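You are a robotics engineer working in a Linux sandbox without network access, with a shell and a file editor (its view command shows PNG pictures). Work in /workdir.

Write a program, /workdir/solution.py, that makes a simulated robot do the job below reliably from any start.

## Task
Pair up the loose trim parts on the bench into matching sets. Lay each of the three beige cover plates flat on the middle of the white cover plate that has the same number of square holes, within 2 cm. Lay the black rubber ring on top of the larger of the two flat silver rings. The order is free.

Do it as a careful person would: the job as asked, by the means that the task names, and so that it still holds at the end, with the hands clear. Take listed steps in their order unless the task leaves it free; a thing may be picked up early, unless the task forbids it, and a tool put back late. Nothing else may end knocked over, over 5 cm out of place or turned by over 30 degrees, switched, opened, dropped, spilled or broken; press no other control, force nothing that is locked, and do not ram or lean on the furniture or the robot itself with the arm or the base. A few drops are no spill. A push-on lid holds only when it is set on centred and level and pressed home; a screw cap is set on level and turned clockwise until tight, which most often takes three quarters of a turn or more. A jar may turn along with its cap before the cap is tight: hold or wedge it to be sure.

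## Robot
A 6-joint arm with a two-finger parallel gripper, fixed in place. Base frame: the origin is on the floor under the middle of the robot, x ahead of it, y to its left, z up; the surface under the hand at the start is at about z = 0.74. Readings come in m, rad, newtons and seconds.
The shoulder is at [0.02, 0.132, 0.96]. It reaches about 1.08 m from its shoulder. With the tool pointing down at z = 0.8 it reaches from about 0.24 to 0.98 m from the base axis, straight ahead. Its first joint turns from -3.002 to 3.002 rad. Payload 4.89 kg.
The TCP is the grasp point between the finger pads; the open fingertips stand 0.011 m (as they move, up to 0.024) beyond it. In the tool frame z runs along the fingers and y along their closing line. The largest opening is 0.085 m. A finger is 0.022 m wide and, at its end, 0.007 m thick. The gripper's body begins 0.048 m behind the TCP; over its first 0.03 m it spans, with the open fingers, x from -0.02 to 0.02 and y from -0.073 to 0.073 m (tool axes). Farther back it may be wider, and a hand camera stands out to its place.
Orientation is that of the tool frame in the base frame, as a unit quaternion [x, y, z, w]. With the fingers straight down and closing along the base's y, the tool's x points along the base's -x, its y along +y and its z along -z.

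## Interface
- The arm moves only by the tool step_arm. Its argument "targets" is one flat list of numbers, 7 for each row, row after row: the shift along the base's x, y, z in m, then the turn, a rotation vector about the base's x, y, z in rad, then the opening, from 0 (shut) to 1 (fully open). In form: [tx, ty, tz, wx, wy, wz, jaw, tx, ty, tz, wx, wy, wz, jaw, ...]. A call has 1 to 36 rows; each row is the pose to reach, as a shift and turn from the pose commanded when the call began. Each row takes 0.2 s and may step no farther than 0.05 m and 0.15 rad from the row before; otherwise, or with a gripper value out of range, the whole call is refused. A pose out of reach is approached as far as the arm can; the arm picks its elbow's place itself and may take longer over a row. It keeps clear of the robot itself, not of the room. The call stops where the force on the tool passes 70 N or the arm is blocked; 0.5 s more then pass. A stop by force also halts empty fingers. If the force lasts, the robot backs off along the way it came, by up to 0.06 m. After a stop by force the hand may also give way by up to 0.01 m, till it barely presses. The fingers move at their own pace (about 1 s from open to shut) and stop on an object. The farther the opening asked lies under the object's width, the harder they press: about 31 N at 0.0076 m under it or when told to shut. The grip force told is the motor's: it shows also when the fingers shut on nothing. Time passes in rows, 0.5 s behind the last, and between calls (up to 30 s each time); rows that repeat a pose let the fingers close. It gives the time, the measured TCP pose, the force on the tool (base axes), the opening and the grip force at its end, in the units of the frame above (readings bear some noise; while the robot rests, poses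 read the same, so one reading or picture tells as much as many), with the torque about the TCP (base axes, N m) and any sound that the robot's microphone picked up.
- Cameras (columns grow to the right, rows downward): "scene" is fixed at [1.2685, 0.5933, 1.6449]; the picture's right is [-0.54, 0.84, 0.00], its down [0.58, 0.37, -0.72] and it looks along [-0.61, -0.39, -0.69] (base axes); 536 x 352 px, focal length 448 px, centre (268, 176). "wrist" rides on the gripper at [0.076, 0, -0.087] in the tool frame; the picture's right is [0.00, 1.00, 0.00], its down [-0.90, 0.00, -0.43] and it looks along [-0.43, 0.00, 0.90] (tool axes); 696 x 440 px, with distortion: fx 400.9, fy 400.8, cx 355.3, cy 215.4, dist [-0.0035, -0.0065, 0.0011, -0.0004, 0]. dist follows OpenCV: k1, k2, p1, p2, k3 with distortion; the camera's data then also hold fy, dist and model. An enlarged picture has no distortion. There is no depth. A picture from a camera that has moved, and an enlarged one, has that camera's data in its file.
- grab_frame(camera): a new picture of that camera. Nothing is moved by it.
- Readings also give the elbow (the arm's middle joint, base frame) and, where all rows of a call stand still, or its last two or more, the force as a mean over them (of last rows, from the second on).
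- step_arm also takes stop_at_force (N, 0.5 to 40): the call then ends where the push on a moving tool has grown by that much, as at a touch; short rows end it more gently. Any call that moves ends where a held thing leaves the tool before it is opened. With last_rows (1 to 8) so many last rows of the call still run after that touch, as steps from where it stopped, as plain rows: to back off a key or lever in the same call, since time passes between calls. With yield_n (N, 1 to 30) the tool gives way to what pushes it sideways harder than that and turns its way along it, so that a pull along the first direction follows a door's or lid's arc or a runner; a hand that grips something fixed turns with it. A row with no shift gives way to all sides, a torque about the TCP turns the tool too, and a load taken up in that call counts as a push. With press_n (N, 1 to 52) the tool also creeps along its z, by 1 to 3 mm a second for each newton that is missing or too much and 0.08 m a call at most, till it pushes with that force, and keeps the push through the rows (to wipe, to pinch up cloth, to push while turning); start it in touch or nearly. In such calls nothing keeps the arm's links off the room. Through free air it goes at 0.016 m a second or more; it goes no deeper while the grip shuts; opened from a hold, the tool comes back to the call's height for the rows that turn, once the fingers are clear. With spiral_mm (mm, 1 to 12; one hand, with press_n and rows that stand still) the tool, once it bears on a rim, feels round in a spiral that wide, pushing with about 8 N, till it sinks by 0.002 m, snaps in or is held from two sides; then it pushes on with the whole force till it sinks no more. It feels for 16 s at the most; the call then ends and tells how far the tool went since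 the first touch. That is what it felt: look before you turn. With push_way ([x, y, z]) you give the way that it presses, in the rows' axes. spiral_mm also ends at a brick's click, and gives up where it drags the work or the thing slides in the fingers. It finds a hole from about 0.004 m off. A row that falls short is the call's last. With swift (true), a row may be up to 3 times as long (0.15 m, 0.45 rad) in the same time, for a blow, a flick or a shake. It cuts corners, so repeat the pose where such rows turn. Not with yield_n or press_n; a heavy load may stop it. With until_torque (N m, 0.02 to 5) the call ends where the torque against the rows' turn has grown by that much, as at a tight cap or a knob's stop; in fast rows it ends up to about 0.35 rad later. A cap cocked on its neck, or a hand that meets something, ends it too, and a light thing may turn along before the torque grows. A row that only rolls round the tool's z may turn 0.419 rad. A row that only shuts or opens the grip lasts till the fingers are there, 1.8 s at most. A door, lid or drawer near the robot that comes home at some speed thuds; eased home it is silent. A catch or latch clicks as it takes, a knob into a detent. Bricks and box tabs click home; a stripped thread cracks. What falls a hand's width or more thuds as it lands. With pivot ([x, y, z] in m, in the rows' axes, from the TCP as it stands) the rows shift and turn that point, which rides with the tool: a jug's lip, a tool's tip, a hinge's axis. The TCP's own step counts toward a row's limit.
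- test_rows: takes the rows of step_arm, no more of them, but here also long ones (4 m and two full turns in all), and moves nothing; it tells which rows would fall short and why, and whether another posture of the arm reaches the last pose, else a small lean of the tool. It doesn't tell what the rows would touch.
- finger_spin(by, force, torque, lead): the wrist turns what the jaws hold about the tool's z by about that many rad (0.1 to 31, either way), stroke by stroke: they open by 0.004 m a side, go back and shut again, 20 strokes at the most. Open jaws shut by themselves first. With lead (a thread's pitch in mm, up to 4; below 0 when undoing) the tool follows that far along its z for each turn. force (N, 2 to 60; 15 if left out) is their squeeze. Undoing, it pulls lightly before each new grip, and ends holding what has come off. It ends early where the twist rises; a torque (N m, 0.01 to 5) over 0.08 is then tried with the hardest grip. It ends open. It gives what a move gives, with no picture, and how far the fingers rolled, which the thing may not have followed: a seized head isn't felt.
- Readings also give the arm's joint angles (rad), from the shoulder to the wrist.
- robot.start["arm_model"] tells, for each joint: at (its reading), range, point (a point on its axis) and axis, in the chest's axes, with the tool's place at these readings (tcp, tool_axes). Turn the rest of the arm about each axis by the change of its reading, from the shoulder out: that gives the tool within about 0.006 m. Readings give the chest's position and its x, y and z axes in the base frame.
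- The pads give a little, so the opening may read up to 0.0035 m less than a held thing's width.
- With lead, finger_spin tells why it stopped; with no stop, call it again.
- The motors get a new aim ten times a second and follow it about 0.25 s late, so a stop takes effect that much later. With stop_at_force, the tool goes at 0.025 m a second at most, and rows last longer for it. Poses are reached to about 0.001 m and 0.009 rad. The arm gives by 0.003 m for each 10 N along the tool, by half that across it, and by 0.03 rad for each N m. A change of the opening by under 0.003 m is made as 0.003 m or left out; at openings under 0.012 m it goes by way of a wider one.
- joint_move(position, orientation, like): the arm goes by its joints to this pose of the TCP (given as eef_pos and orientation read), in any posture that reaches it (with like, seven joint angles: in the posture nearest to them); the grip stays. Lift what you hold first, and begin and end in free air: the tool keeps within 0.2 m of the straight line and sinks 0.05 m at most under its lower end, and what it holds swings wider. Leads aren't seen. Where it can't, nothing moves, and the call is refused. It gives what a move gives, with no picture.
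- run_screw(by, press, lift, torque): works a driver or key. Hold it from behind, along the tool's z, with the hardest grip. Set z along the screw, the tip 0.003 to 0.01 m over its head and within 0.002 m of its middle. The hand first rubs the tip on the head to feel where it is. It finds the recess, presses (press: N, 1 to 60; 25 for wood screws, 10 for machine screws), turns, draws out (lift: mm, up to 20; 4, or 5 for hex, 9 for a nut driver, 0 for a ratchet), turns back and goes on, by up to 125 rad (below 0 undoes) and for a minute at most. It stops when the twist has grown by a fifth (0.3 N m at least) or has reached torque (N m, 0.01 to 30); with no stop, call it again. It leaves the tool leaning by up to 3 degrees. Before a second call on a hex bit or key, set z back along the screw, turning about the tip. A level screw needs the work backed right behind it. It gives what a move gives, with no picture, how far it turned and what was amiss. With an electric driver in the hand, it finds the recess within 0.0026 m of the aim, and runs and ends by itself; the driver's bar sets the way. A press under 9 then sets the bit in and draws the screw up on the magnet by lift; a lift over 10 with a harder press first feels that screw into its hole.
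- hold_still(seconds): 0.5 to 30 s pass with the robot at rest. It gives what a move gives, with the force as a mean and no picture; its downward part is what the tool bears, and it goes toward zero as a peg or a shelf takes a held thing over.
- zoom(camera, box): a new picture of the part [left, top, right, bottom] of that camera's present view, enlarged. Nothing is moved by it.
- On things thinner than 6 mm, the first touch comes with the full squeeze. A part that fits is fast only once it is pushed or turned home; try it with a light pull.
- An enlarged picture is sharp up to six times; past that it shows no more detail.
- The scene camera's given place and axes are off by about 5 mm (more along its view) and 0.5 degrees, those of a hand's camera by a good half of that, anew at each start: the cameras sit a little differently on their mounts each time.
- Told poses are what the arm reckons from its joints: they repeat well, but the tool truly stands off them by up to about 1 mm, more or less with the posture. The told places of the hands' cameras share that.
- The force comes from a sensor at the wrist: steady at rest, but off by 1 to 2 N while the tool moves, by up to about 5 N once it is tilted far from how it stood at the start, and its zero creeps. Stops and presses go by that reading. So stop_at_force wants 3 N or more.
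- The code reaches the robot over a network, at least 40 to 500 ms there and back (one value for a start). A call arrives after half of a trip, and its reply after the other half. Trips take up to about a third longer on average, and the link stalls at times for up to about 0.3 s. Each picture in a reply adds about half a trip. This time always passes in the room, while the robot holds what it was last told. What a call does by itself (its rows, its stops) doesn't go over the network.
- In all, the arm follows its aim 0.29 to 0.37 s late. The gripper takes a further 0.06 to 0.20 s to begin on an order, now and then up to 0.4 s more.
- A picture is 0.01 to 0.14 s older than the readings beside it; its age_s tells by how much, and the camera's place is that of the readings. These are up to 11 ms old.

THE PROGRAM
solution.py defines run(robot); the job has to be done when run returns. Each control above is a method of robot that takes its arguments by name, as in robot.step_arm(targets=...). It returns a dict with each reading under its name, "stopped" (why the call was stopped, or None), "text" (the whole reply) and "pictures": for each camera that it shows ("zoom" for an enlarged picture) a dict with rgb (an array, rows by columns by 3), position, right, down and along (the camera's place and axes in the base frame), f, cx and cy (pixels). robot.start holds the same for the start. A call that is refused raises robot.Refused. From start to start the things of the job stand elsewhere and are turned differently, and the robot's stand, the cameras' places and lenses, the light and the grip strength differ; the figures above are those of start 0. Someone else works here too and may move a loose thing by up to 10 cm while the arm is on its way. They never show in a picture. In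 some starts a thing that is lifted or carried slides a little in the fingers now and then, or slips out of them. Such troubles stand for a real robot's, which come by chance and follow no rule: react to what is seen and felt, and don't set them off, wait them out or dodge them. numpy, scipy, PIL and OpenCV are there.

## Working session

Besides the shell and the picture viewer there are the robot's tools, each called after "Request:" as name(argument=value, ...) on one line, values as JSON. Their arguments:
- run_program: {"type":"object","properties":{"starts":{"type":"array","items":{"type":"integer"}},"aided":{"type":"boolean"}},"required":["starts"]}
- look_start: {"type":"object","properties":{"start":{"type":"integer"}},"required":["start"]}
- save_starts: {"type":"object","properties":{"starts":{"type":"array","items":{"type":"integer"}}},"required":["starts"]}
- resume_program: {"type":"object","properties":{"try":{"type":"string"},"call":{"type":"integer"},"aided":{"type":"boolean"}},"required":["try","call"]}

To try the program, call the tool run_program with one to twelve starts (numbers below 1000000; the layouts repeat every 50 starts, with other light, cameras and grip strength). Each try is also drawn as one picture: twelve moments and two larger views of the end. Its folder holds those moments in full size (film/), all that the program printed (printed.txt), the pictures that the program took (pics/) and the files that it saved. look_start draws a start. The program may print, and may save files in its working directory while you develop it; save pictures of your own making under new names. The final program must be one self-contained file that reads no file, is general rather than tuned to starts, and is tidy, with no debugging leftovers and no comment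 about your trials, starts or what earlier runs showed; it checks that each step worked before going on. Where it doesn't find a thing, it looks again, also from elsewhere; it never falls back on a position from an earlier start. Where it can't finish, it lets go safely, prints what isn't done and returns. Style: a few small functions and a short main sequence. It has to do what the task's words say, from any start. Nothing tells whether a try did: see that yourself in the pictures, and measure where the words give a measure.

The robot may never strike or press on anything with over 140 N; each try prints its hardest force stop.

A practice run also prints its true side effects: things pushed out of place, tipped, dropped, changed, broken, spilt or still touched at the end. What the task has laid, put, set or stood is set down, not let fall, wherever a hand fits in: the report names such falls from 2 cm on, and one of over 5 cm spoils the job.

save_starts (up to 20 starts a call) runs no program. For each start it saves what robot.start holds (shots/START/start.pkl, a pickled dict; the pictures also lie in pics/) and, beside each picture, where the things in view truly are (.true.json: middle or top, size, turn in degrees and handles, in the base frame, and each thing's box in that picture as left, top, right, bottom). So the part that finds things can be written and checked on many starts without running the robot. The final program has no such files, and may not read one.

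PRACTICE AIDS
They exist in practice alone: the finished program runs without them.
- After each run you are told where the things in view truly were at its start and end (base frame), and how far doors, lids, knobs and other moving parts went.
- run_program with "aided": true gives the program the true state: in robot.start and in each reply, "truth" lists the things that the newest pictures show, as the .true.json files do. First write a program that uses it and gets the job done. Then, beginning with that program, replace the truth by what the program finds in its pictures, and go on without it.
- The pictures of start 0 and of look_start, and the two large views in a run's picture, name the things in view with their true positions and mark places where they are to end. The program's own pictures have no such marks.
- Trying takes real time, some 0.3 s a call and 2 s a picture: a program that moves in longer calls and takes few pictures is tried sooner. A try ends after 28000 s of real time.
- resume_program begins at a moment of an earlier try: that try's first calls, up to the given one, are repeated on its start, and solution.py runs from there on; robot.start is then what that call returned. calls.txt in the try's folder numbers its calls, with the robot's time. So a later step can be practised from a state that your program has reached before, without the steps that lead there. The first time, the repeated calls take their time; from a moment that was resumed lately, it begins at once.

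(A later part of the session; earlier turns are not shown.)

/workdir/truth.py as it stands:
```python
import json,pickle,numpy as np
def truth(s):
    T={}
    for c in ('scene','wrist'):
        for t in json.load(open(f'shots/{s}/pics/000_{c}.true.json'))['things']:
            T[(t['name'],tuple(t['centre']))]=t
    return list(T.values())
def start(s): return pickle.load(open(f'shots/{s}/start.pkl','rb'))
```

Request:
run_program(starts=[0,1,2,3,4,5,6,7,8,9,10,11], aided=true)

```text
start 0: the program ran to its end; ended at 13 s after 11 calls; force stops 0; side effects: none; picture: runs/004_start0/film.png
truly, at the start (base frame, m): wall plate middle [0.646, -0.447, 0.743], turned 0.0 degrees; wall plate middle [0.687, 0.146, 0.743], turned -58.0 degrees; wall plate middle [0.647, -0.02, 0.743], turned 10.0 degrees; wall plate middle [0.663, 0.609, 0.743], turned -163.0 degrees; wall plate middle [0.657, 0.403, 0.743], turned -10.0 degrees; wall plate middle [0.869, -0.093, 0.743], turned -153.0 degrees; rubber grommet middle [0.858, 0.135, 0.745], turned 120.0 degrees; m twelve washer middle [0.755, 0.412, 0.741], turned 37.0 degrees; white test lead middle [0.851, 0.374, 0.743]; m six washer middle [0.84, 0.064, 0.741], turned -90.0 degrees; green test lead middle [0.921, 0.374, 0.743]; white lead first plug middle [0.872, 0.498, 0.746], turned 0.0 degrees
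truly, at the end (base frame, m): wall plate middle [0.646, -0.447, 0.743], turned 0.0 degrees; wall plate middle [0.687, 0.146, 0.743], turned -58.0 degrees; wall plate middle [0.647, -0.02, 0.743], turned 10.0 degrees; wall plate middle [0.663, 0.609, 0.743], turned -163.0 degrees; wall plate middle [0.657, 0.403, 0.743], turned -10.0 degrees; wall plate middle [0.869, -0.093, 0.743], turned -153.0 degrees; rubber grommet middle [0.858, 0.135, 0.745], turned 120.0 degrees; m twelve washer middle [0.755, 0.412, 0.741], turned 37.0 degrees; keystone jack middle [0.867, -0.451, 0.755], turned -107.0 degrees; keystone jack middle [0.866, -0.42, 0.755], turned -98.0 degrees; keystone jack middle [0.871, -0.487, 0.755], turned -114.0 degrees

start 1: the program ran to its end; ended at 15 s after 11 calls; force stops 0; side effects: none; picture: runs/004_start1/film.png
truly, at the start (base frame, m): wall plate middle [0.693, -0.478, 0.743], turned 0.0 degrees; wall plate middle [0.683, 0.098, 0.743], turned -76.0 degrees; wall plate middle [0.873, -0.099, 0.743], turned 10.0 degrees; wall plate middle [0.702, 0.396, 0.743], turned -40.0 degrees; wall plate middle [0.82, 0.222, 0.743], turned -10.0 degrees; wall plate middle [0.696, -0.31, 0.743], turned 132.0 degrees; rubber grommet middle [0.813, 0.053, 0.745], turned -60.0 degrees; m twelve washer middle [1.005, -0.013, 0.741], turned -121.0 degrees; m six washer middle [0.938, 0.03, 0.741], turned -90.0 degrees
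truly, at the end (base frame, m): wall plate middle [0.693, -0.478, 0.743], turned 0.0 degrees; wall plate middle [0.683, 0.098, 0.743], turned -76.0 degrees; wall plate middle [0.873, -0.099, 0.743], turned 10.0 degrees; wall plate middle [0.702, 0.396, 0.743], turned -40.0 degrees; wall plate middle [0.82, 0.222, 0.743], turned -10.0 degrees; wall plate middle [0.696, -0.31, 0.743], turned 132.0 degrees; rubber grommet middle [0.813, 0.053, 0.745], turned -60.0 degrees; m twelve washer middle [1.005, -0.013, 0.741], turned -121.0 degrees

start 2: the program ran to its end; ended at 15 s after 11 calls; force stops 0; side effects: none; picture: runs/004_start2/film.png
truly, at the start (base frame, m): wall plate middle [0.629, -0.484, 0.743], turned 0.0 degrees; wall plate middle [0.686, -0.005, 0.743], turned -98.0 degrees; wall plate middle [0.81, -0.145, 0.743], turned 10.0 degrees; wall plate middle [0.676, 0.527, 0.743], turned -118.0 degrees; wall plate middle [0.728, 0.306, 0.743], turned -10.0 degrees; wall plate middle [0.757, -0.287, 0.743], turned -73.0 degrees; rubber grommet middle [0.851, -0.377, 0.745], turned 72.0 degrees; m twelve washer middle [0.93, 0.107, 0.741], turned -33.0 degrees
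truly, at the end (base frame, m): wall plate middle [0.629, -0.484, 0.743], turned 0.0 degrees; wall plate middle [0.686, -0.005, 0.743], turned -98.0 degrees; wall plate middle [0.81, -0.145, 0.743], turned 10.0 degrees; wall plate middle [0.676, 0.527, 0.743], turned -118.0 degrees; wall plate middle [0.728, 0.306, 0.743], turned -10.0 degrees; wall plate middle [0.757, -0.287, 0.743], turned -73.0 degrees; rubber grommet middle [0.851, -0.377, 0.745], turned 72.0 degrees; m twelve washer middle [0.93, 0.107, 0.741], turned -33.0 degrees

start 3: the program ran to its end; ended at 13 s after 11 calls; force stops 0; side effects: none; picture: runs/004_start3/film.png
truly, at the start (base frame, m): wall plate middle [0.695, -0.532, 0.743], turned 0.0 degrees; wall plate middle [0.804, 0.158, 0.743], turned 34.0 degrees; wall plate middle [0.68, -0.147, 0.743], turned 10.0 degrees; wall plate middle [0.747, 0.393, 0.743], turned 107.0 degrees; wall plate middle [0.647, 0.239, 0.743], turned -10.0 degrees; wall plate middle [0.778, -0.351, 0.743], turned 165.0 degrees; rubber grommet middle [0.994, -0.129, 0.745], turned 137.0 degrees; m twelve washer middle [0.785, 0.044, 0.741], turned 58.0 degrees; m six washer middle [0.818, -0.02, 0.741], turned -90.0 degrees
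truly, at the end (base frame, m): wall plate middle [0.695, -0.532, 0.743], turned 0.0 degrees; wall plate middle [0.804, 0.158, 0.743], turned 34.0 degrees; wall plate middle [0.68, -0.147, 0.743], turned 10.0 degrees; wall plate middle [0.747, 0.393, 0.743], turned 107.0 degrees; wall plate middle [0.647, 0.239, 0.743], turned -10.0 degrees; wall plate middle [0.778, -0.351, 0.743], turned 165.0 degrees; rubber grommet middle [0.994, -0.129, 0.745], turned 137.0 degrees; m twelve washer middle [0.785, 0.044, 0.741], turned 58.0 degrees

start 4: the program ran to its end; ended at 13 s after 11 calls; force stops 0; side effects: none; picture: runs/004_start4/film.png
truly, at the start (base frame, m): wall plate middle [0.668, -0.526, 0.743], turned 0.0 degrees; wall plate middle [0.646, 0.149, 0.743], turned -76.0 degrees; wall plate middle [0.636, -0.026, 0.743], turned 10.0 degrees; wall plate middle [0.69, 0.49, 0.743], turned -76.0 degrees; wall plate middle [0.775, 0.253, 0.743], turned -10.0 degrees; wall plate middle [0.824, -0.158, 0.743], turned 27.0 degrees; rubber grommet middle [0.884, -0.024, 0.745], turned 57.0 degrees; m twelve washer middle [0.801, 0.032, 0.741], turned 18.0 degrees
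truly, at the end (base frame, m): wall plate middle [0.668, -0.526, 0.743], turned 0.0 degrees; wall plate middle [0.646, 0.149, 0.743], turned -76.0 degrees; wall plate middle [0.636, -0.026, 0.743], turned 10.0 degrees; wall plate middle [0.69, 0.49, 0.743], turned -76.0 degrees; wall plate middle [0.775, 0.253, 0.743], turned -10.0 degrees; wall plate middle [0.824, -0.158, 0.743], turned 27.0 degrees; rubber grommet middle [0.884, -0.024, 0.745], turned 57.0 degrees; m twelve washer middle [0.801, 0.032, 0.741], turned 18.0 degrees

start 5: the program ran to its end; ended at 12 s after 11 calls; force stops 0; side effects: none; picture: runs/004_start5/film.png
truly, at the start (base frame, m): wall plate middle [0.839, -0.504, 0.743], turned 0.0 degrees; wall plate middle [0.67, 0.007, 0.743], turned -169.0 degrees; wall plate middle [0.743, -0.13, 0.743], turned 10.0 degrees; wall plate middle [0.699, 0.423, 0.743], turned 58.0 degrees; wall plate middle [0.815, 0.06, 0.743], turned -10.0 degrees; wall plate middle [0.696, -0.328, 0.743], turned -55.0 degrees; rubber grommet middle [0.923, 0.029, 0.744], turned -175.0 degrees; m twelve washer middle [0.668, 0.164, 0.741], turned 68.0 degrees
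truly, at the end (base frame, m): wall plate middle [0.839, -0.504, 0.743], turned 0.0 degrees; wall plate middle [0.67, 0.007, 0.743], turned -169.0 degrees; wall plate middle [0.743, -0.13, 0.743], turned 10.0 degrees; wall plate middle [0.699, 0.423, 0.743], turned 58.0 degrees; wall plate middle [0.815, 0.06, 0.743], turned -10.0 degrees; wall plate middle [0.696, -0.328, 0.743], turned -55.0 degrees; rubber grommet middle [0.923, 0.029, 0.744], turned -175.0 degrees; m twelve washer middle [0.668, 0.164, 0.741], turned 68.0 degrees

start 6: the program ran to its end; ended at 15 s after 11 calls; force stops 0; side effects: none; picture: runs/004_start6/film.png
truly, at the start (base frame, m): wall plate middle [0.426, -0.342, 0.743], turned 0.0 degrees; wall plate middle [0.375, 0.249, 0.743], turned 9.0 degrees; wall plate middle [0.613, 0.105, 0.743], turned 10.0 degrees; wall plate middle [0.432, 0.79, 0.743], turned 164.0 degrees; wall plate middle [0.344, 0.486, 0.743], turned -10.0 degrees; wall plate middle [0.426, -0.175, 0.743], turned -133.0 degrees; rubber grommet middle [0.533, 0.286, 0.745], turned 55.0 degrees; m twelve washer middle [0.792, 0.482, 0.741], turned -105.0 degrees; lithium cell middle [0.618, -0.07, 0.749], turned -83.0 degrees; keystone jack middle [0.616, -0.17, 0.755], turned -98.0 degrees; lithium cell middle [0.662, -0.07, 0.749], turned -88.0 degrees; keystone jack middle [0.617, -0.201, 0.755], turned -107.0 degrees; keystone jack middle [0.668, -0.172, 0.755], turned -108.0 degrees; keystone jack middle [0.621, -0.237, 0.755], turned -114.0 degrees; lithium cell middle [0.706, -0.07, 0.749], turned -93.0 degrees; keystone jack middle [0.666, -0.204, 0.755], turned -97.0 degrees
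truly, at the end (base frame, m): wall plate middle [0.426, -0.342, 0.743], turned 0.0 degrees; wall plate middle [0.375, 0.249, 0.743], turned 9.0 degrees; wall plate middle [0.613, 0.105, 0.743], turned 10.0 degrees; wall plate middle [0.432, 0.79, 0.743], turned 164.0 degrees; wall plate middle [0.344, 0.486, 0.743], turned -10.0 degrees; wall plate middle [0.426, -0.175, 0.743], turned -133.0 degrees; rubber grommet middle [0.533, 0.286, 0.745], turned 55.0 degrees; m twelve washer middle [0.792, 0.482, 0.741], turned -105.0 degrees

start 7: the program ran to its end; ended at 15 s after 11 calls; force stops 0; side effects: none; picture: runs/004_start7/film.png
truly, at the start (base frame, m): wall plate middle [0.654, -0.403, 0.743], turned 0.0 degrees; wall plate middle [0.635, 0.074, 0.743], turned -10.0 degrees; wall plate middle [0.792, 0.029, 0.743], turned 10.0 degrees; wall plate middle [0.738, 0.563, 0.743], turned -106.0 degrees; wall plate middle [0.634, 0.421, 0.743], turned -10.0 degrees; wall plate middle [0.84, -0.241, 0.743], turned -4.0 degrees; rubber grommet middle [0.63, -0.167, 0.744], turned 21.0 degrees; m twelve washer middle [0.915, 0.224, 0.741], turned 101.0 degrees; m six washer middle [0.855, 0.03, 0.741], turned -90.0 degrees
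truly, at the end (base frame, m): wall plate middle [0.654, -0.403, 0.743], turned 0.0 degrees; wall plate middle [0.635, 0.074, 0.743], turned -10.0 degrees; wall plate middle [0.792, 0.029, 0.743], turned 10.0 degrees; wall plate middle [0.738, 0.563, 0.743], turned -106.0 degrees; wall plate middle [0.634, 0.421, 0.743], turned -10.0 degrees; wall plate middle [0.84, -0.241, 0.743], turned -4.0 degrees; rubber grommet middle [0.63, -0.167, 0.744], turned 21.0 degrees; m twelve washer middle [0.915, 0.224, 0.741], turned 101.0 degrees

start 8: the program ran to its end; ended at 12 s after 11 calls; force stops 0; side effects: none; picture: runs/004_start8/film.png
truly, at the start (base frame, m): wall plate middle [0.669, -0.512, 0.743], turned 0.0 degrees; wall plate middle [0.758, 0.073, 0.743], turned -36.0 degrees; wall plate middle [0.753, -0.237, 0.743], turned 10.0 degrees; wall plate middle [0.631, 0.355, 0.743], turned 42.0 degrees; wall plate middle [0.892, 0.259, 0.743], turned -10.0 degrees; wall plate middle [0.593, -0.259, 0.743], turned 149.0 degrees; rubber grommet middle [0.755, -0.068, 0.744], turned -156.0 degrees; m twelve washer middle [0.752, 0.22, 0.741], turned -149.0 degrees
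truly, at the end (base frame, m): wall plate middle [0.669, -0.512, 0.743], turned 0.0 degrees; wall plate middle [0.758, 0.073, 0.743], turned -36.0 degrees; wall plate middle [0.753, -0.237, 0.743], turned 10.0 degrees; wall plate middle [0.631, 0.355, 0.743], turned 42.0 degrees; wall plate middle [0.892, 0.259, 0.743], turned -10.0 degrees; wall plate middle [0.593, -0.259, 0.743], turned 149.0 degrees; rubber grommet middle [0.755, -0.068, 0.744], turned -156.0 degrees; m twelve washer middle [0.752, 0.22, 0.741], turned -149.0 degrees; white test lead middle [0.851, 0.474, 0.743]

start 9: the program ran to its end; ended at 12 s after 11 calls; force stops 0; side effects: none; picture: runs/004_start9/film.png
truly, at the start (base frame, m): wall plate middle [0.816, -0.166, 0.743], turned 0.0 degrees; wall plate middle [0.639, 0.136, 0.743], turned -179.0 degrees; wall plate middle [0.764, -0.001, 0.743], turned 10.0 degrees; wall plate middle [0.774, 0.481, 0.743], turned -95.0 degrees; wall plate middle [0.76, 0.299, 0.743], turned -10.0 degrees; wall plate middle [0.697, -0.137, 0.743], turned 3.0 degrees; rubber grommet middle [0.745, 0.149, 0.745], turned -168.0 degrees; m twelve washer middle [0.917, 0.204, 0.741], turned -65.0 degrees
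truly, at the end (base frame, m): wall plate middle [0.816, -0.166, 0.743], turned 0.0 degrees; wall plate middle [0.639, 0.136, 0.743], turned -179.0 degrees; wall plate middle [0.764, -0.001, 0.743], turned 10.0 degrees; wall plate middle [0.774, 0.481, 0.743], turned -95.0 degrees; wall plate middle [0.76, 0.299, 0.743], turned -10.0 degrees; wall plate middle [0.697, -0.137, 0.743], turned 3.0 degrees; rubber grommet middle [0.745, 0.149, 0.745], turned -168.0 degrees; m twelve washer middle [0.917, 0.204, 0.741], turned -65.0 degrees; white test lead middle [0.901, 0.474, 0.743]

start 10: the program ran to its end; ended at 16 s after 11 calls; force stops 0; side effects: none; picture: runs/004_start10/film.png
truly, at the start (base frame, m): wall plate middle [0.823, -0.575, 0.743], turned 0.0 degrees; wall plate middle [0.772, 0.094, 0.743], turned -46.0 degrees; wall plate middle [0.85, -0.065, 0.743], turned 10.0 degrees; wall plate middle [0.756, 0.557, 0.743], turned 123.0 degrees; wall plate middle [0.748, 0.236, 0.743], turned -10.0 degrees; wall plate middle [0.835, -0.209, 0.743], turned -105.0 degrees; rubber grommet middle [0.973, -0.13, 0.745], turned 72.0 degrees; m twelve washer middle [1.022, 0.281, 0.741], turned 62.0 degrees
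truly, at the end (base frame, m): wall plate middle [0.823, -0.575, 0.743], turned 0.0 degrees; wall plate middle [0.772, 0.094, 0.743], turned -46.0 degrees; wall plate middle [0.85, -0.065, 0.743], turned 10.0 degrees; wall plate middle [0.756, 0.557, 0.743], turned 123.0 degrees; wall plate middle [0.748, 0.236, 0.743], turned -10.0 degrees; wall plate middle [0.835, -0.209, 0.743], turned -105.0 degrees; rubber grommet middle [0.973, -0.13, 0.745], turned 72.0 degrees; m twelve washer middle [1.022, 0.281, 0.741], turned 62.0 degrees

start 11: the program ran to its end; ended at 12 s after 11 calls; force stops 0; side effects: none; picture: runs/004_start11/film.png
truly, at the start (base frame, m): wall plate middle [0.775, -0.206, 0.743], turned 0.0 degrees; wall plate middle [0.638, 0.17, 0.743], turned -162.0 degrees; wall plate middle [0.753, 0.107, 0.743], turned 10.0 degrees; wall plate middle [0.677, 0.522, 0.743], turned -88.0 degrees; wall plate middle [0.811, 0.392, 0.743], turned -10.0 degrees; wall plate middle [0.663, -0.183, 0.743], turned -108.0 degrees; rubber grommet middle [0.862, -0.156, 0.745], turned 112.0 degrees; m twelve washer middle [0.956, -0.039, 0.741], turned -23.0 degrees
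truly, at the end (base frame, m): wall plate middle [0.775, -0.206, 0.743], turned 0.0 degrees; wall plate middle [0.638, 0.17, 0.743], turned -162.0 degrees; wall plate middle [0.753, 0.107, 0.743], turned 10.0 degrees; wall plate middle [0.677, 0.522, 0.743], turned -88.0 degrees; wall plate middle [0.811, 0.392, 0.743], turned -10.0 degrees; wall plate middle [0.663, -0.183, 0.743], turned -108.0 degrees; rubber grommet middle [0.862, -0.156, 0.745], turned 112.0 degrees; m twelve washer middle [0.956, -0.039, 0.741], turned -23.0 degrees
```

```bash
cd /workdir; ls runs/004_start1 runs/004_start1/pics | head -30; python3 -c "
import pickle,numpy as np
from PIL import Image
W=Image.new('RGB',(696*3,440*3))
for j,s in enumerate((1,5,8)):
    o=pickle.load(open(f'runs/004_start{s}/survey.pkl','rb'))
    for i,k in enumerate((0,2,4) if s!=1 else (1,2,3)): W.paste(Image.fromarray(o[k]['pic']['rgb']),(696*i,440*j))
W.resize((1566,990)).save('/tmp/a.png')
for s in range(12):
    o=pickle.load(open(f'runs/004_start{s}/survey.pkl','rb'))
    T={t['name']:t for v in o for t in v['truth']}
    print(s,[(k,t['centre']) for k,t in T.items() if any(w in k for w in('press','bin','white test'))])
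    if s==3: print({k:t.get('size') for k,t in T.items()})
"
```

```text
runs/004_start1:
calls.txt
film
film.png
pics
printed.txt
solution.py
survey.pkl

runs/004_start1/pics:
000_scene.json
000_scene.png
000_wrist.json
000_wrist.png
003_wrist.json
003_wrist.png
006_wrist.json
006_wrist.png
008_wrist.json
008_wrist.png
010_wrist.json
010_wrist.png
013_wrist.json
013_wrist.png
0 [('white test lead', [0.851, 0.374, 0.743])]
1 [('white test lead', [0.901, 0.424, 0.743])]
2 []
3 []
{'wall plate': [0.07, 0.114, 0.007], 'rubber grommet': [0.03, 0.03, 0.009], 'm twelve washer': [0.036, 0.036, 0.003], 'm six washer': [0.018, 0.018, 0.002]}
4 []
5 []
6 [('jacks bin', [0.665, -0.21, 0.762])]
7 []
8 [('white test lead', [0.851, 0.474, 0.743])]
9 [('white test lead', [0.901, 0.474, 0.743])]
10 []
11 []
```

View /tmp/a.png

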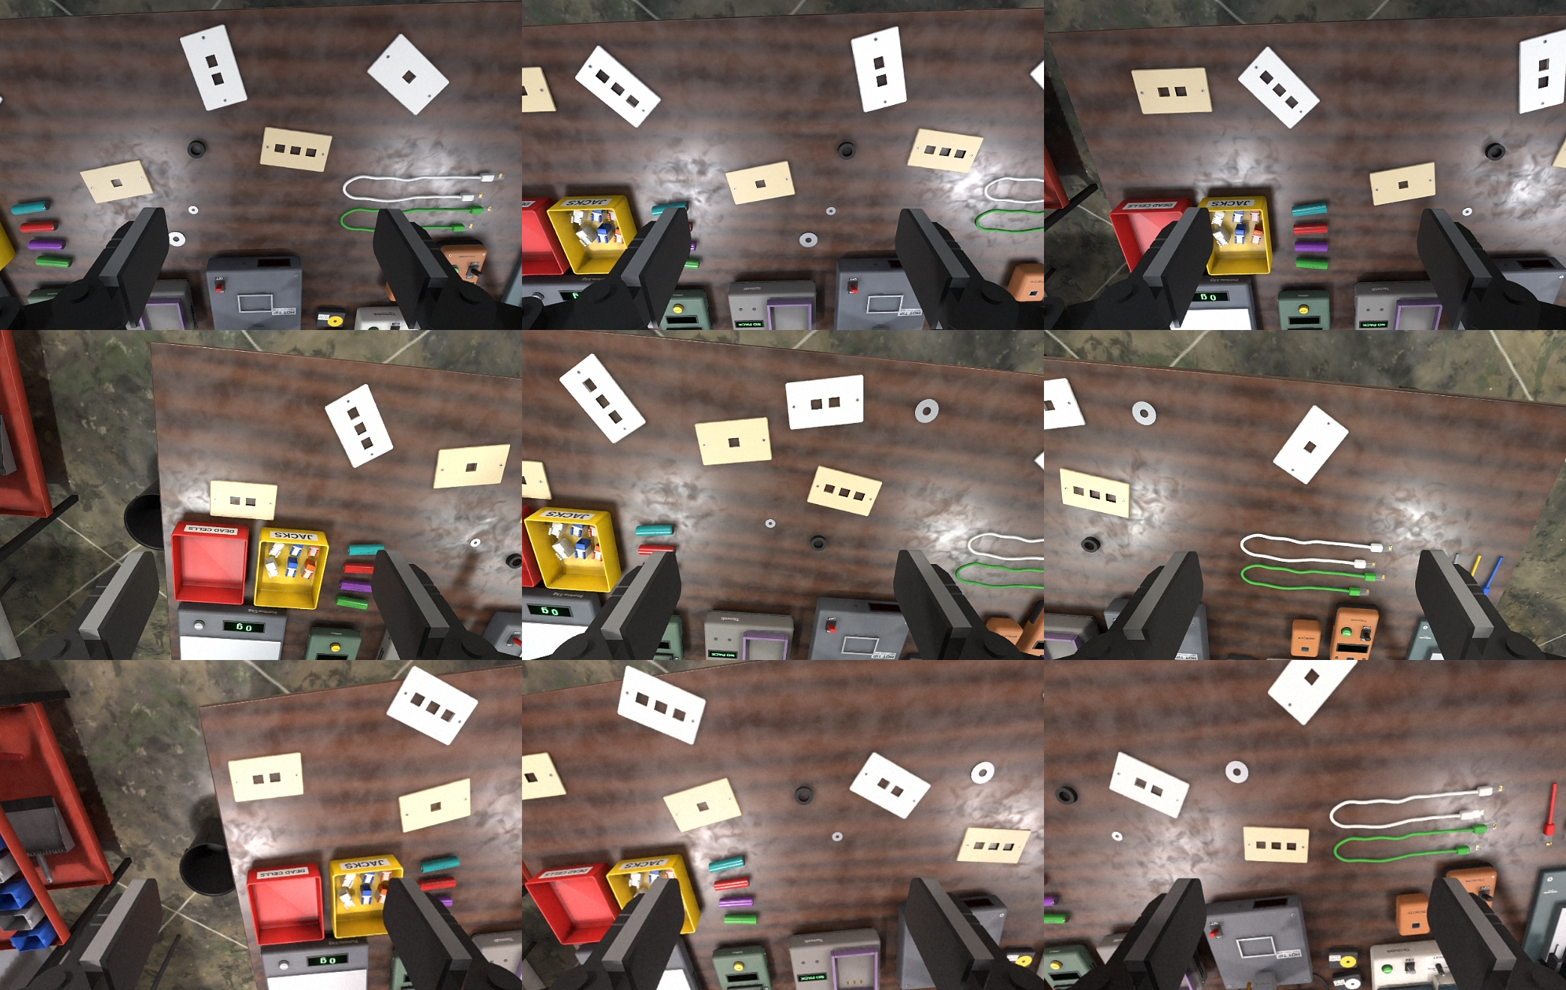

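```bash
cd /workdir; cat > geo.py <<'E'
import numpy as np,cv2,json
from truth import *
def ray(p,u,v): return np.array(p['along'])+np.array(p['right'])*(u-p['cx'])/p['f']+np.array(p['down'])*(v-p['cy'])/p['f']
def proj(p,X):
    d=X-np.array(p['position']);z=d@np.array(p['along'])
    return d@np.array(p['right'])/z*p['f']+p['cx'],d@np.array(p['down'])/z*p['f']+p['cy'],z
def ortho(p,x0,x1,y0,y1,res,z=0.745):
    X,Y=np.meshgrid(np.arange(x0,x1,res),np.arange(y0,y1,res),indexing='ij')
    u,v,d=proj(p,np.stack([X,Y,X*0+z],-1))
    return cv2.remap(p['rgb'],np.where(d>0,u,-9).astype('f4'),v.astype('f4'),cv2.INTER_LINEAR)
E
python3 -c "
from geo import *
p=json.load(open('runs/003_start0/pics/002_zoom.json'))
for uv in[(248,146),(175,208)]:
    r=ray(p,*uv);o=np.array(p['position']);print(o+r*(0.09-o[1])/r[1])
def feat(im):
    im=im.astype('f4')+8;s=im.sum(-1,keepdims=True);f=im/s-np.array([.4,.31,.29]);f[im.sum(-1)<25]=0
    return (f*(np.abs(f).max(-1,keepdims=True)>.09)).astype('f4')
ref=feat(ortho(start(6)['pictures']['scene'],0.55,1.05,-.45,.9,.005))
from PIL import Image
off={}
for s in range(36):
    f=feat(ortho(start(s)['pictures']['scene'],0.35,1.6,-1,1.2,.005))
    m=cv2.matchTemplate(f,ref,cv2.TM_CCORR);i,j=np.unravel_index(m.argmax(),m.shape)
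    off[s]=np.round((np.array([.35+i*.005-.55,-1+j*.005+.45]))/.05)*.05
o0=off[0].copy()
for s in range(36):
    o=off[s]-o0
    near=[(t['name'][:6],np.round(np.array(t['centre'][:2])-o,3).tolist(),t['yaw']) for t in truth(s) if t['name'] in('wall plate','rubber grommet','m twelve washer') and np.hypot(*(np.array(t['centre'][:2])-o-[.95,.09]))<.16]
    print(s,np.round(o,2),near)
"
```

```text
[0.98380043 0.09       0.96448857]
[1.06886841 0.09       0.97064159]
0 [0. 0.] [('rubber', [0.858, 0.135], 120.0)]
1 [0.05 0.05] [('m twel', [0.955, -0.063], -121.0)]
2 [ 0.05 -0.05] [('m twel', [0.88, 0.157], -33.0)]
3 [0.05 0.05] []
4 [0.05 0.  ] []
5 [0.05 0.  ] [('rubber', [0.873, 0.029], -175.0)]
6 [-0.25  0.25] []
7 [0.05 0.1 ] [('m twel', [0.865, 0.124], 101.0)]
8 [0.   0.15] [('wall p', [0.892, 0.109], -10.0)]
9 [0.05 0.1 ] [('m twel', [0.867, 0.104], -65.0)]
10 [0.1 0. ] []
11 [0.05 0.05] []
12 [0.05 0.1 ] []
13 [0.05 0.  ] [('m twel', [0.874, 0.159], 9.0)]
14 [0.05 0.05] []
15 [0.1 0.1] [('m twel', [0.828, 0.103], -144.0)]
16 [0.05 0.05] [('wall p', [0.886, 0.127], -10.0), ('m twel', [0.944, -0.029], -151.0)]
17 [0.1  0.05] [('wall p', [0.894, 0.128], -10.0), ('m twel', [0.82, 0.064], 48.0)]
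18 [0.05 0.  ] [('rubber', [0.86, 0.056], 12.0), ('m twel', [0.864, 0.114], -151.0)]
19 [0.05 0.05] [('wall p', [0.802, 0.133], -10.0)]
20 [ 0.3 -0.2] []
21 [0.1 0.1] []
22 [0.   0.05] []
23 [0.  0.1] []
24 [0.1 0. ] []
25 [0.   0.15] [('rubber', [0.871, 0.017], -18.0), ('m twel', [0.876, 0.124], -57.0)]
26 [0.1  0.15] [('m twel', [0.864, 0.143], 6.0)]
27 [0.05 0.1 ] [('m twel', [0.83, 0.162], 141.0)]
28 [0.05 0.05] []
29 [ 0.1  -0.05] []
30 [0.05 0.05] [('rubber', [0.835, -0.02], 161.0)]
31 [0.1  0.05] []
32 [0. 0.] [('rubber', [0.92, 0.048], 176.0)]
33 [0.05 0.  ] [('wall p', [0.806, 0.138], -10.0), ('rubber', [0.932, 0.048], -175.0), ('m twel', [0.915, 0.173], -170.0)]
34 [0.05 0.05] [('rubber', [0.968, -0.041], 148.0), ('m twel', [0.92, 0.148], 93.0)]
35 [0.   0.05] [('m twel', [0.926, 0.172], -87.0)]
```

```bash
cd /workdir; cat > rect.py <<'E'
from geo import *
from PIL import Image
def load(f):
    p=json.load(open(f.replace('.png','.json')));p['rgb']=np.array(Image.open(f).convert('RGB'));return p
def patch(p,c,yaw,z,a=.045,b=.065,res=.0004):
    U,V=np.meshgrid(np.arange(-a,a,res),np.arange(-b,b,res),indexing='ij');t=np.radians(yaw)
    X=np.stack([c[0]+U*np.cos(t)-V*np.sin(t),c[1]+U*np.sin(t)+V*np.cos(t),U*0+z],-1)
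    u,v,d=proj(p,X);return cv2.remap(p['rgb'],u.astype('f4'),v.astype('f4'),cv2.INTER_CUBIC)
if __name__=='__main__':
    rows=[]
    for s in (0,1,5):
        o=pickle.load(open(f'runs/004_start{s}/survey.pkl','rb'));row=[]
        for t in [t for t in truth(s) if t['name']=='wall plate'][:5]:
            v=min(o,key=lambda v:np.linalg.norm(v['pic']['position'][:2]+[.08,0]-np.array(t['centre'][:2])))
            row.append(patch(v['pic'],t['centre'],t['yaw'],.7465))
        rows.append(np.hstack(row))
    R=[]
    for n,z in(('rubber grommet',.749),('m twelve washer',.743)):
      row=[]
      for s in range(12):
        o=pickle.load(open(f'runs/004_start{s}/survey.pkl','rb'))
        t=[t for t in truth(s) if t['name']==n][0]
        v=min(o,key=lambda v:np.linalg.norm(v['pic']['position'][:2]+[.08,0]-np.array(t['centre'][:2])))
        row.append(patch(v['pic'],t['centre'],0,z,.027,.027))
      r=np.hstack(row);R.append(np.pad(r,((0,0),(0,max(0,rows[0].shape[1]-r.shape[1])),(0,0)))[:,:rows[0].shape[1]])
    Image.fromarray(np.vstack(rows+R)).save('/tmp/a.png')
E
python3 rect.py
```

```text
(no output)
```

View /tmp/a.png

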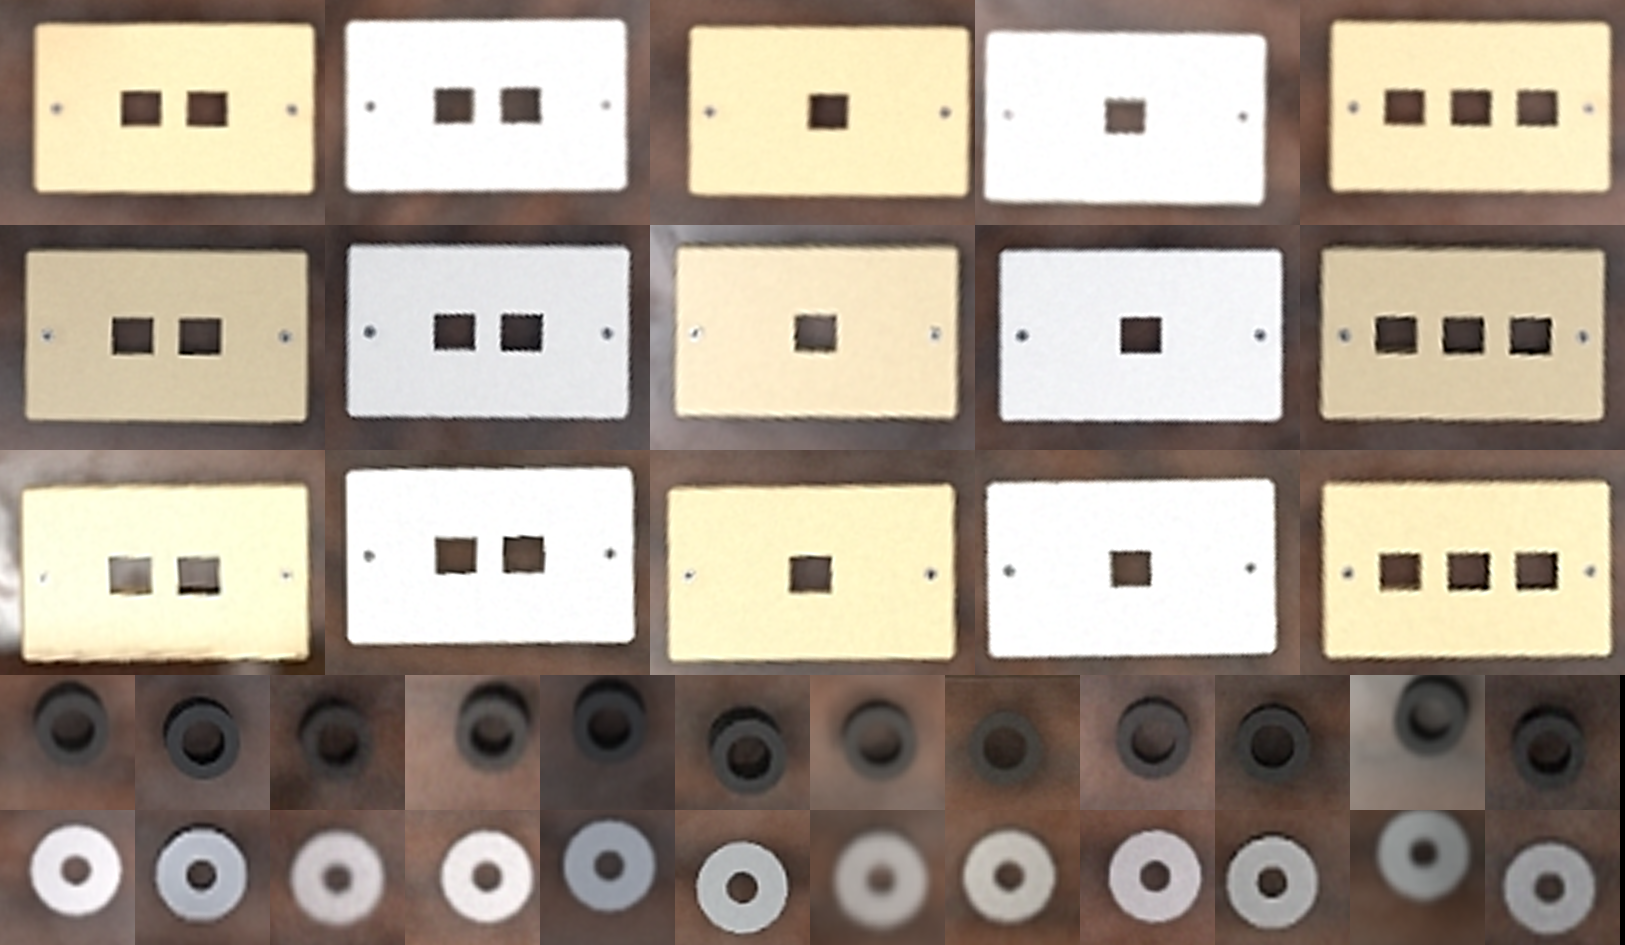

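```bash
cd /workdir; cat > vis.py <<'E'
from dataclasses import dataclass
import cv2
import numpy as np
from scipy import ndimage, optimize

BENCH_Z = 0.74
PLATE = np.array([0.114, 0.070])
HOLE = np.array([0.0164, 0.0146])
HOLE_PITCH = 0.0265
THICKNESS = {"plate": 0.0065, "rubber": 0.009, "silver": 0.003}
RADII = {"rubber": (0.015, 0.009), "silver": (0.018, 0.0065)}

# Points in the bench's plane are complex numbers x + iy.
def box_edges(size, middle=0):
    a, b = np.asarray(size) / 2
    along, across = (np.linspace(-h + 0.002, h - 0.002, int(h / 0.001)) for h in (a, b))
    points = np.r_[along + 1j * b, along - 1j * b, a + 1j * across, -a + 1j * across]
    return points + middle, np.r_[np.full(2 * len(along), 1j), np.ones(2 * len(across))]

def ring_edges(radii):
    normals = [np.exp(1j * np.linspace(0, 2 * np.pi, int(r * 4000), endpoint=False)) for r in radii]
    return np.concatenate([r * n for r, n in zip(radii, normals)]), np.concatenate(normals)

class TopView:
    def __init__(self, picture, middle, half, z, step):
        self.step = step
        self.corner = middle - half * (1 + 1j)
        ticks = np.arange(0, 2 * half, step)
        grid = self.corner + ticks[:, None] + 1j * ticks
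        rays = np.dstack([grid.real, grid.imag, np.full(grid.shape, z)]) - picture["position"]
        depth = np.maximum(rays @ picture["along"], 1e-3)
        x, y = rays @ picture["right"] / depth, rays @ picture["down"] / depth
        rgb, f = picture["rgb"], picture["f"]
        if "dist" in picture:
            rgb = cv2.undistort(rgb, np.array([[f, 0, picture["cx"]], [0, f, picture["cy"]], [0, 0, 1]]), picture["dist"])
        u, v = np.float32(f * x + picture["cx"] - .5), np.float32(f * y + picture["cy"] - .5)
        self.shown = (u > 2) & (v > 2) & (u < rgb.shape[1] - 3) & (v < rgb.shape[0] - 3)
        pixel = np.median(depth[self.shown]) / f if self.shown.any() else step
        rgb = cv2.GaussianBlur(np.float32(rgb), (0, 0), max(0.5, 0.6 * step / pixel))
        self.rgb = cv2.remap(rgb, u, v, cv2.INTER_LINEAR, borderMode=cv2.BORDER_REPLICATE)
        r, g, b = np.moveaxis(np.log(self.rgb + 20), 2, 0)
        slopes = [cv2.Sobel(c, -1, 0, 1) + 1j * cv2.Sobel(c, -1, 1, 0) for c in
                  (cv2.GaussianBlur(c, (0, 0), s) for c, s in ((g, SB), (CW * (r - g), SC), (CW * (g - b), SC)))]
        power = sum(abs(s) ** 2 for s in slopes)
        floor = FL * np.median(power[self.shown]) if self.shown.any() else 1
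        self.edges = self.shown * sum(s ** 2 for s in slopes) / (power + floor + 1e-6)
        self.strong = self.shown * sum(s ** 2 for s in slopes) / np.sqrt(power + floor + 1e-6)

    def at(self, image, points):
        cells = (np.asarray(points) - self.corner) / self.step
        return ndimage.map_coordinates(image, [cells.real, cells.imag], order=1)

    def fit(self, shape, place, turn, field=None):
        points, normals = shape
        spin = np.exp(1j * turn)
        return np.mean((self.at(self.edges if field is None else field, place + points * spin) / (normals * spin) ** 2).real)

    def search(self, shape, turns, least):
        points, normals = shape
        n = int(abs(points).max() / self.step) + 2
        scores = []
        er, ei = np.float32(self.edges.real), np.float32(self.edges.imag)
        for turn in turns:
            cells = points * np.exp(1j * turn) / self.step + n * (1 + 1j)
            kernel = np.zeros((2 * n + 1, 2 * n + 1), np.complex64)
            np.add.at(kernel, (np.rint(cells.real).astype(int), np.rint(cells.imag).astype(int)), normals ** 2 * np.exp(2j * turn) / len(points))
            scores.append(cv2.filter2D(er, -1, kernel.real.copy(), borderType=cv2.BORDER_CONSTANT) + cv2.filter2D(ei, -1, kernel.imag.copy(), borderType=cv2.BORDER_CONSTANT))
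        best = np.max(scores, axis=0)
        peaks = (best > least) & (best == ndimage.maximum_filter(best, int(0.02 / self.step)))
        for i, j in np.argwhere(peaks):
            first = np.array([i, j, 0.])
            turn = turns[np.argmax([s[i, j] for s in scores])]
            pose = lambda v: (self.corner + (v[0] + 1j * v[1]) * self.step, turn + v[2] * 0.02 * (len(turns) > 1))
            v = optimize.minimize(lambda v: -self.fit(shape, *pose(v), self.strong), first, method="Nelder-Mead",
                                  options=dict(initial_simplex=first + np.eye(4, 3), xatol=0.05, fatol=1)).x
            yield (*pose(v), self.fit(shape, *pose(v)))

    def colours(self, points):
        return np.stack([self.at(self.rgb[..., c], points) for c in range(3)], -1)
SB,SC,CW,FL=1.0,1.5,2.0,4
E
cat > ev1.py <<'E'
import sys,time
from truth import *
import vis
from vis import *
def tr(s,o):
    T={(t['name'],tuple(t['centre'])):t for t in truth(s)+[t for v in o for t in v['truth']]}
    return list(T.values())
res={k:([],[]) for k in('plate','rubber','silver')}
names={'plate':'wall plate','rubber':'rubber grommet','silver':'m twelve washer'}
t0=time.time()
for s in range(12):
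    o=pickle.load(open(f'runs/004_start{s}/survey.pkl','rb'));T=tr(s,o)
    for v in o[::2]:
        p=v['pic'];c=p['position']+p['along']*(.745-p['position'][2])/p['along'][2]
        for k in res:
            tv=TopView(p,c[0]+1j*c[1],.5,.74+THICKNESS[k]*.7,.002 if k=='plate' else .001)
            sh=box_edges(PLATE) if k=='plate' else ring_edges(RADII[k])
            for pl,tu,sc in tv.search(sh,np.radians(np.arange(0,180,5)) if k=='plate' else [0],.35):
                d=min(abs(t['centre'][0]+1j*t['centre'][1]-pl) for t in T if t['name']==names[k])
                res[k][0 if d<.015 else 1].append((round(sc,2),s,round(d,3)))
for k,(a,b) in res.items(): print(k,len(a),[float(x[0]) for x in sorted(a)[:25]],'\n   false',len(b),[tuple(map(float,x)) for x in sorted(b)[::-1][:12]], 'err',np.percentile([x[2] for x in a],[50,90]))
print(time.time()-t0)
E
python3 ev1.py
```

```text
plate 132 [0.35, 0.37, 0.4, 0.41, 0.43, 0.44, 0.46, 0.48, 0.5, 0.52, 0.56, 0.59, 0.59, 0.6, 0.61, 0.7, 0.7, 0.71, 0.73, 0.74, 0.74, 0.75, 0.75, 0.76, 0.78] 
   false 2089 [(0.74, 4.0, 0.384), (0.72, 11.0, 0.338), (0.71, 8.0, 0.318), (0.71, 7.0, 0.417), (0.71, 6.0, 0.434), (0.71, 5.0, 0.456), (0.71, 2.0, 0.423), (0.71, 1.0, 0.393), (0.7, 10.0, 0.436), (0.7, 0.0, 0.42), (0.69, 10.0, 0.316), (0.69, 0.0, 0.34)] err [0.004 0.008]
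rubber 23 [0.3, 0.65, 0.69, 0.69, 0.7, 0.73, 0.73, 0.74, 0.76, 0.78, 0.78, 0.79, 0.8, 0.8, 0.8, 0.81, 0.81, 0.81, 0.82, 0.83, 0.85, 0.85, 0.87] 
   false 723 [(0.85, 10.0, 0.687), (0.85, 4.0, 0.547), (0.84, 4.0, 0.428), (0.83, 6.0, 0.503), (0.83, 0.0, 0.537), (0.83, 0.0, 0.393), (0.83, 0.0, 0.015), (0.82, 7.0, 0.568), (0.81, 11.0, 0.73), (0.81, 9.0, 0.567), (0.81, 7.0, 0.844), (0.81, 1.0, 0.566)] err [0.004 0.009]
silver 23 [0.36, 0.75, 0.75, 0.84, 0.9, 0.9, 0.92, 0.92, 0.93, 0.94, 0.94, 0.94, 0.94, 0.95, 0.96, 0.96, 0.97, 0.97, 0.97, 0.97, 0.97, 0.97, 0.98] 
   false 389 [(0.89, 1.0, 0.412), (0.87, 8.0, 0.485), (0.86, 0.0, 0.464), (0.71, 6.0, 0.173), (0.69, 5.0, 0.295), (0.66, 5.0, 0.301), (0.64, 8.0, 0.558), (0.64, 1.0, 0.202), (0.63, 4.0, 0.097), (0.63, 0.0, 0.281), (0.62, 9.0, 0.181), (0.62, 7.0, 0.483)] err [0.004  0.0078]
41.7576642036438
```

```bash
cd /workdir; cat > ev2.py <<'E'
exec(open('ev1.py').read().split('res={')[0])
from PIL import Image
names={'rubber':'rubber grommet','silver':'m twelve washer'}
out={k:([],[]) for k in names}
for s in range(12):
    o=pickle.load(open(f'runs/004_start{s}/survey.pkl','rb'));T=tr(s,o)
    for v in o[::2]:
        p=v['pic'];c=p['position']+p['along']*(.745-p['position'][2])/p['along'][2]
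        for k in names:
            tv=TopView(p,c[0]+1j*c[1],.5,.74+THICKNESS[k]*.7,.001)
            for pl,tu,sc in tv.search(ring_edges(RADII[k]),[0],.5):
                d=min(abs(t['centre'][0]+1j*t['centre'][1]-pl) for t in T if t['name']==names[k])
                g=np.linspace(-.035,.035,100);im=tv.colours(pl+g[:,None]+1j*g).clip(0,255).astype('u1').copy()
                cv2.putText(im,'%.2f %d'%(sc,s),(2,12),0,.4,(0,255,0));out[k][int(d>.02)].append((sc,im))
rows=[]
for k in names:
    for L,n,sg in((out[k][0],1,1),(out[k][1],3 if k=='rubber' else 1,-1)):
        L=sorted(L,key=lambda a:sg*a[0])+[(0,np.zeros((100,100,3),'u1'))]*48
        for r in range(n): rows.append(np.hstack([a[1] for a in L[16*r:16*r+16]]))
Image.fromarray(np.vstack(rows)).save('/tmp/a.png')
E
python3 ev2.py
```

```text
(no output)
```

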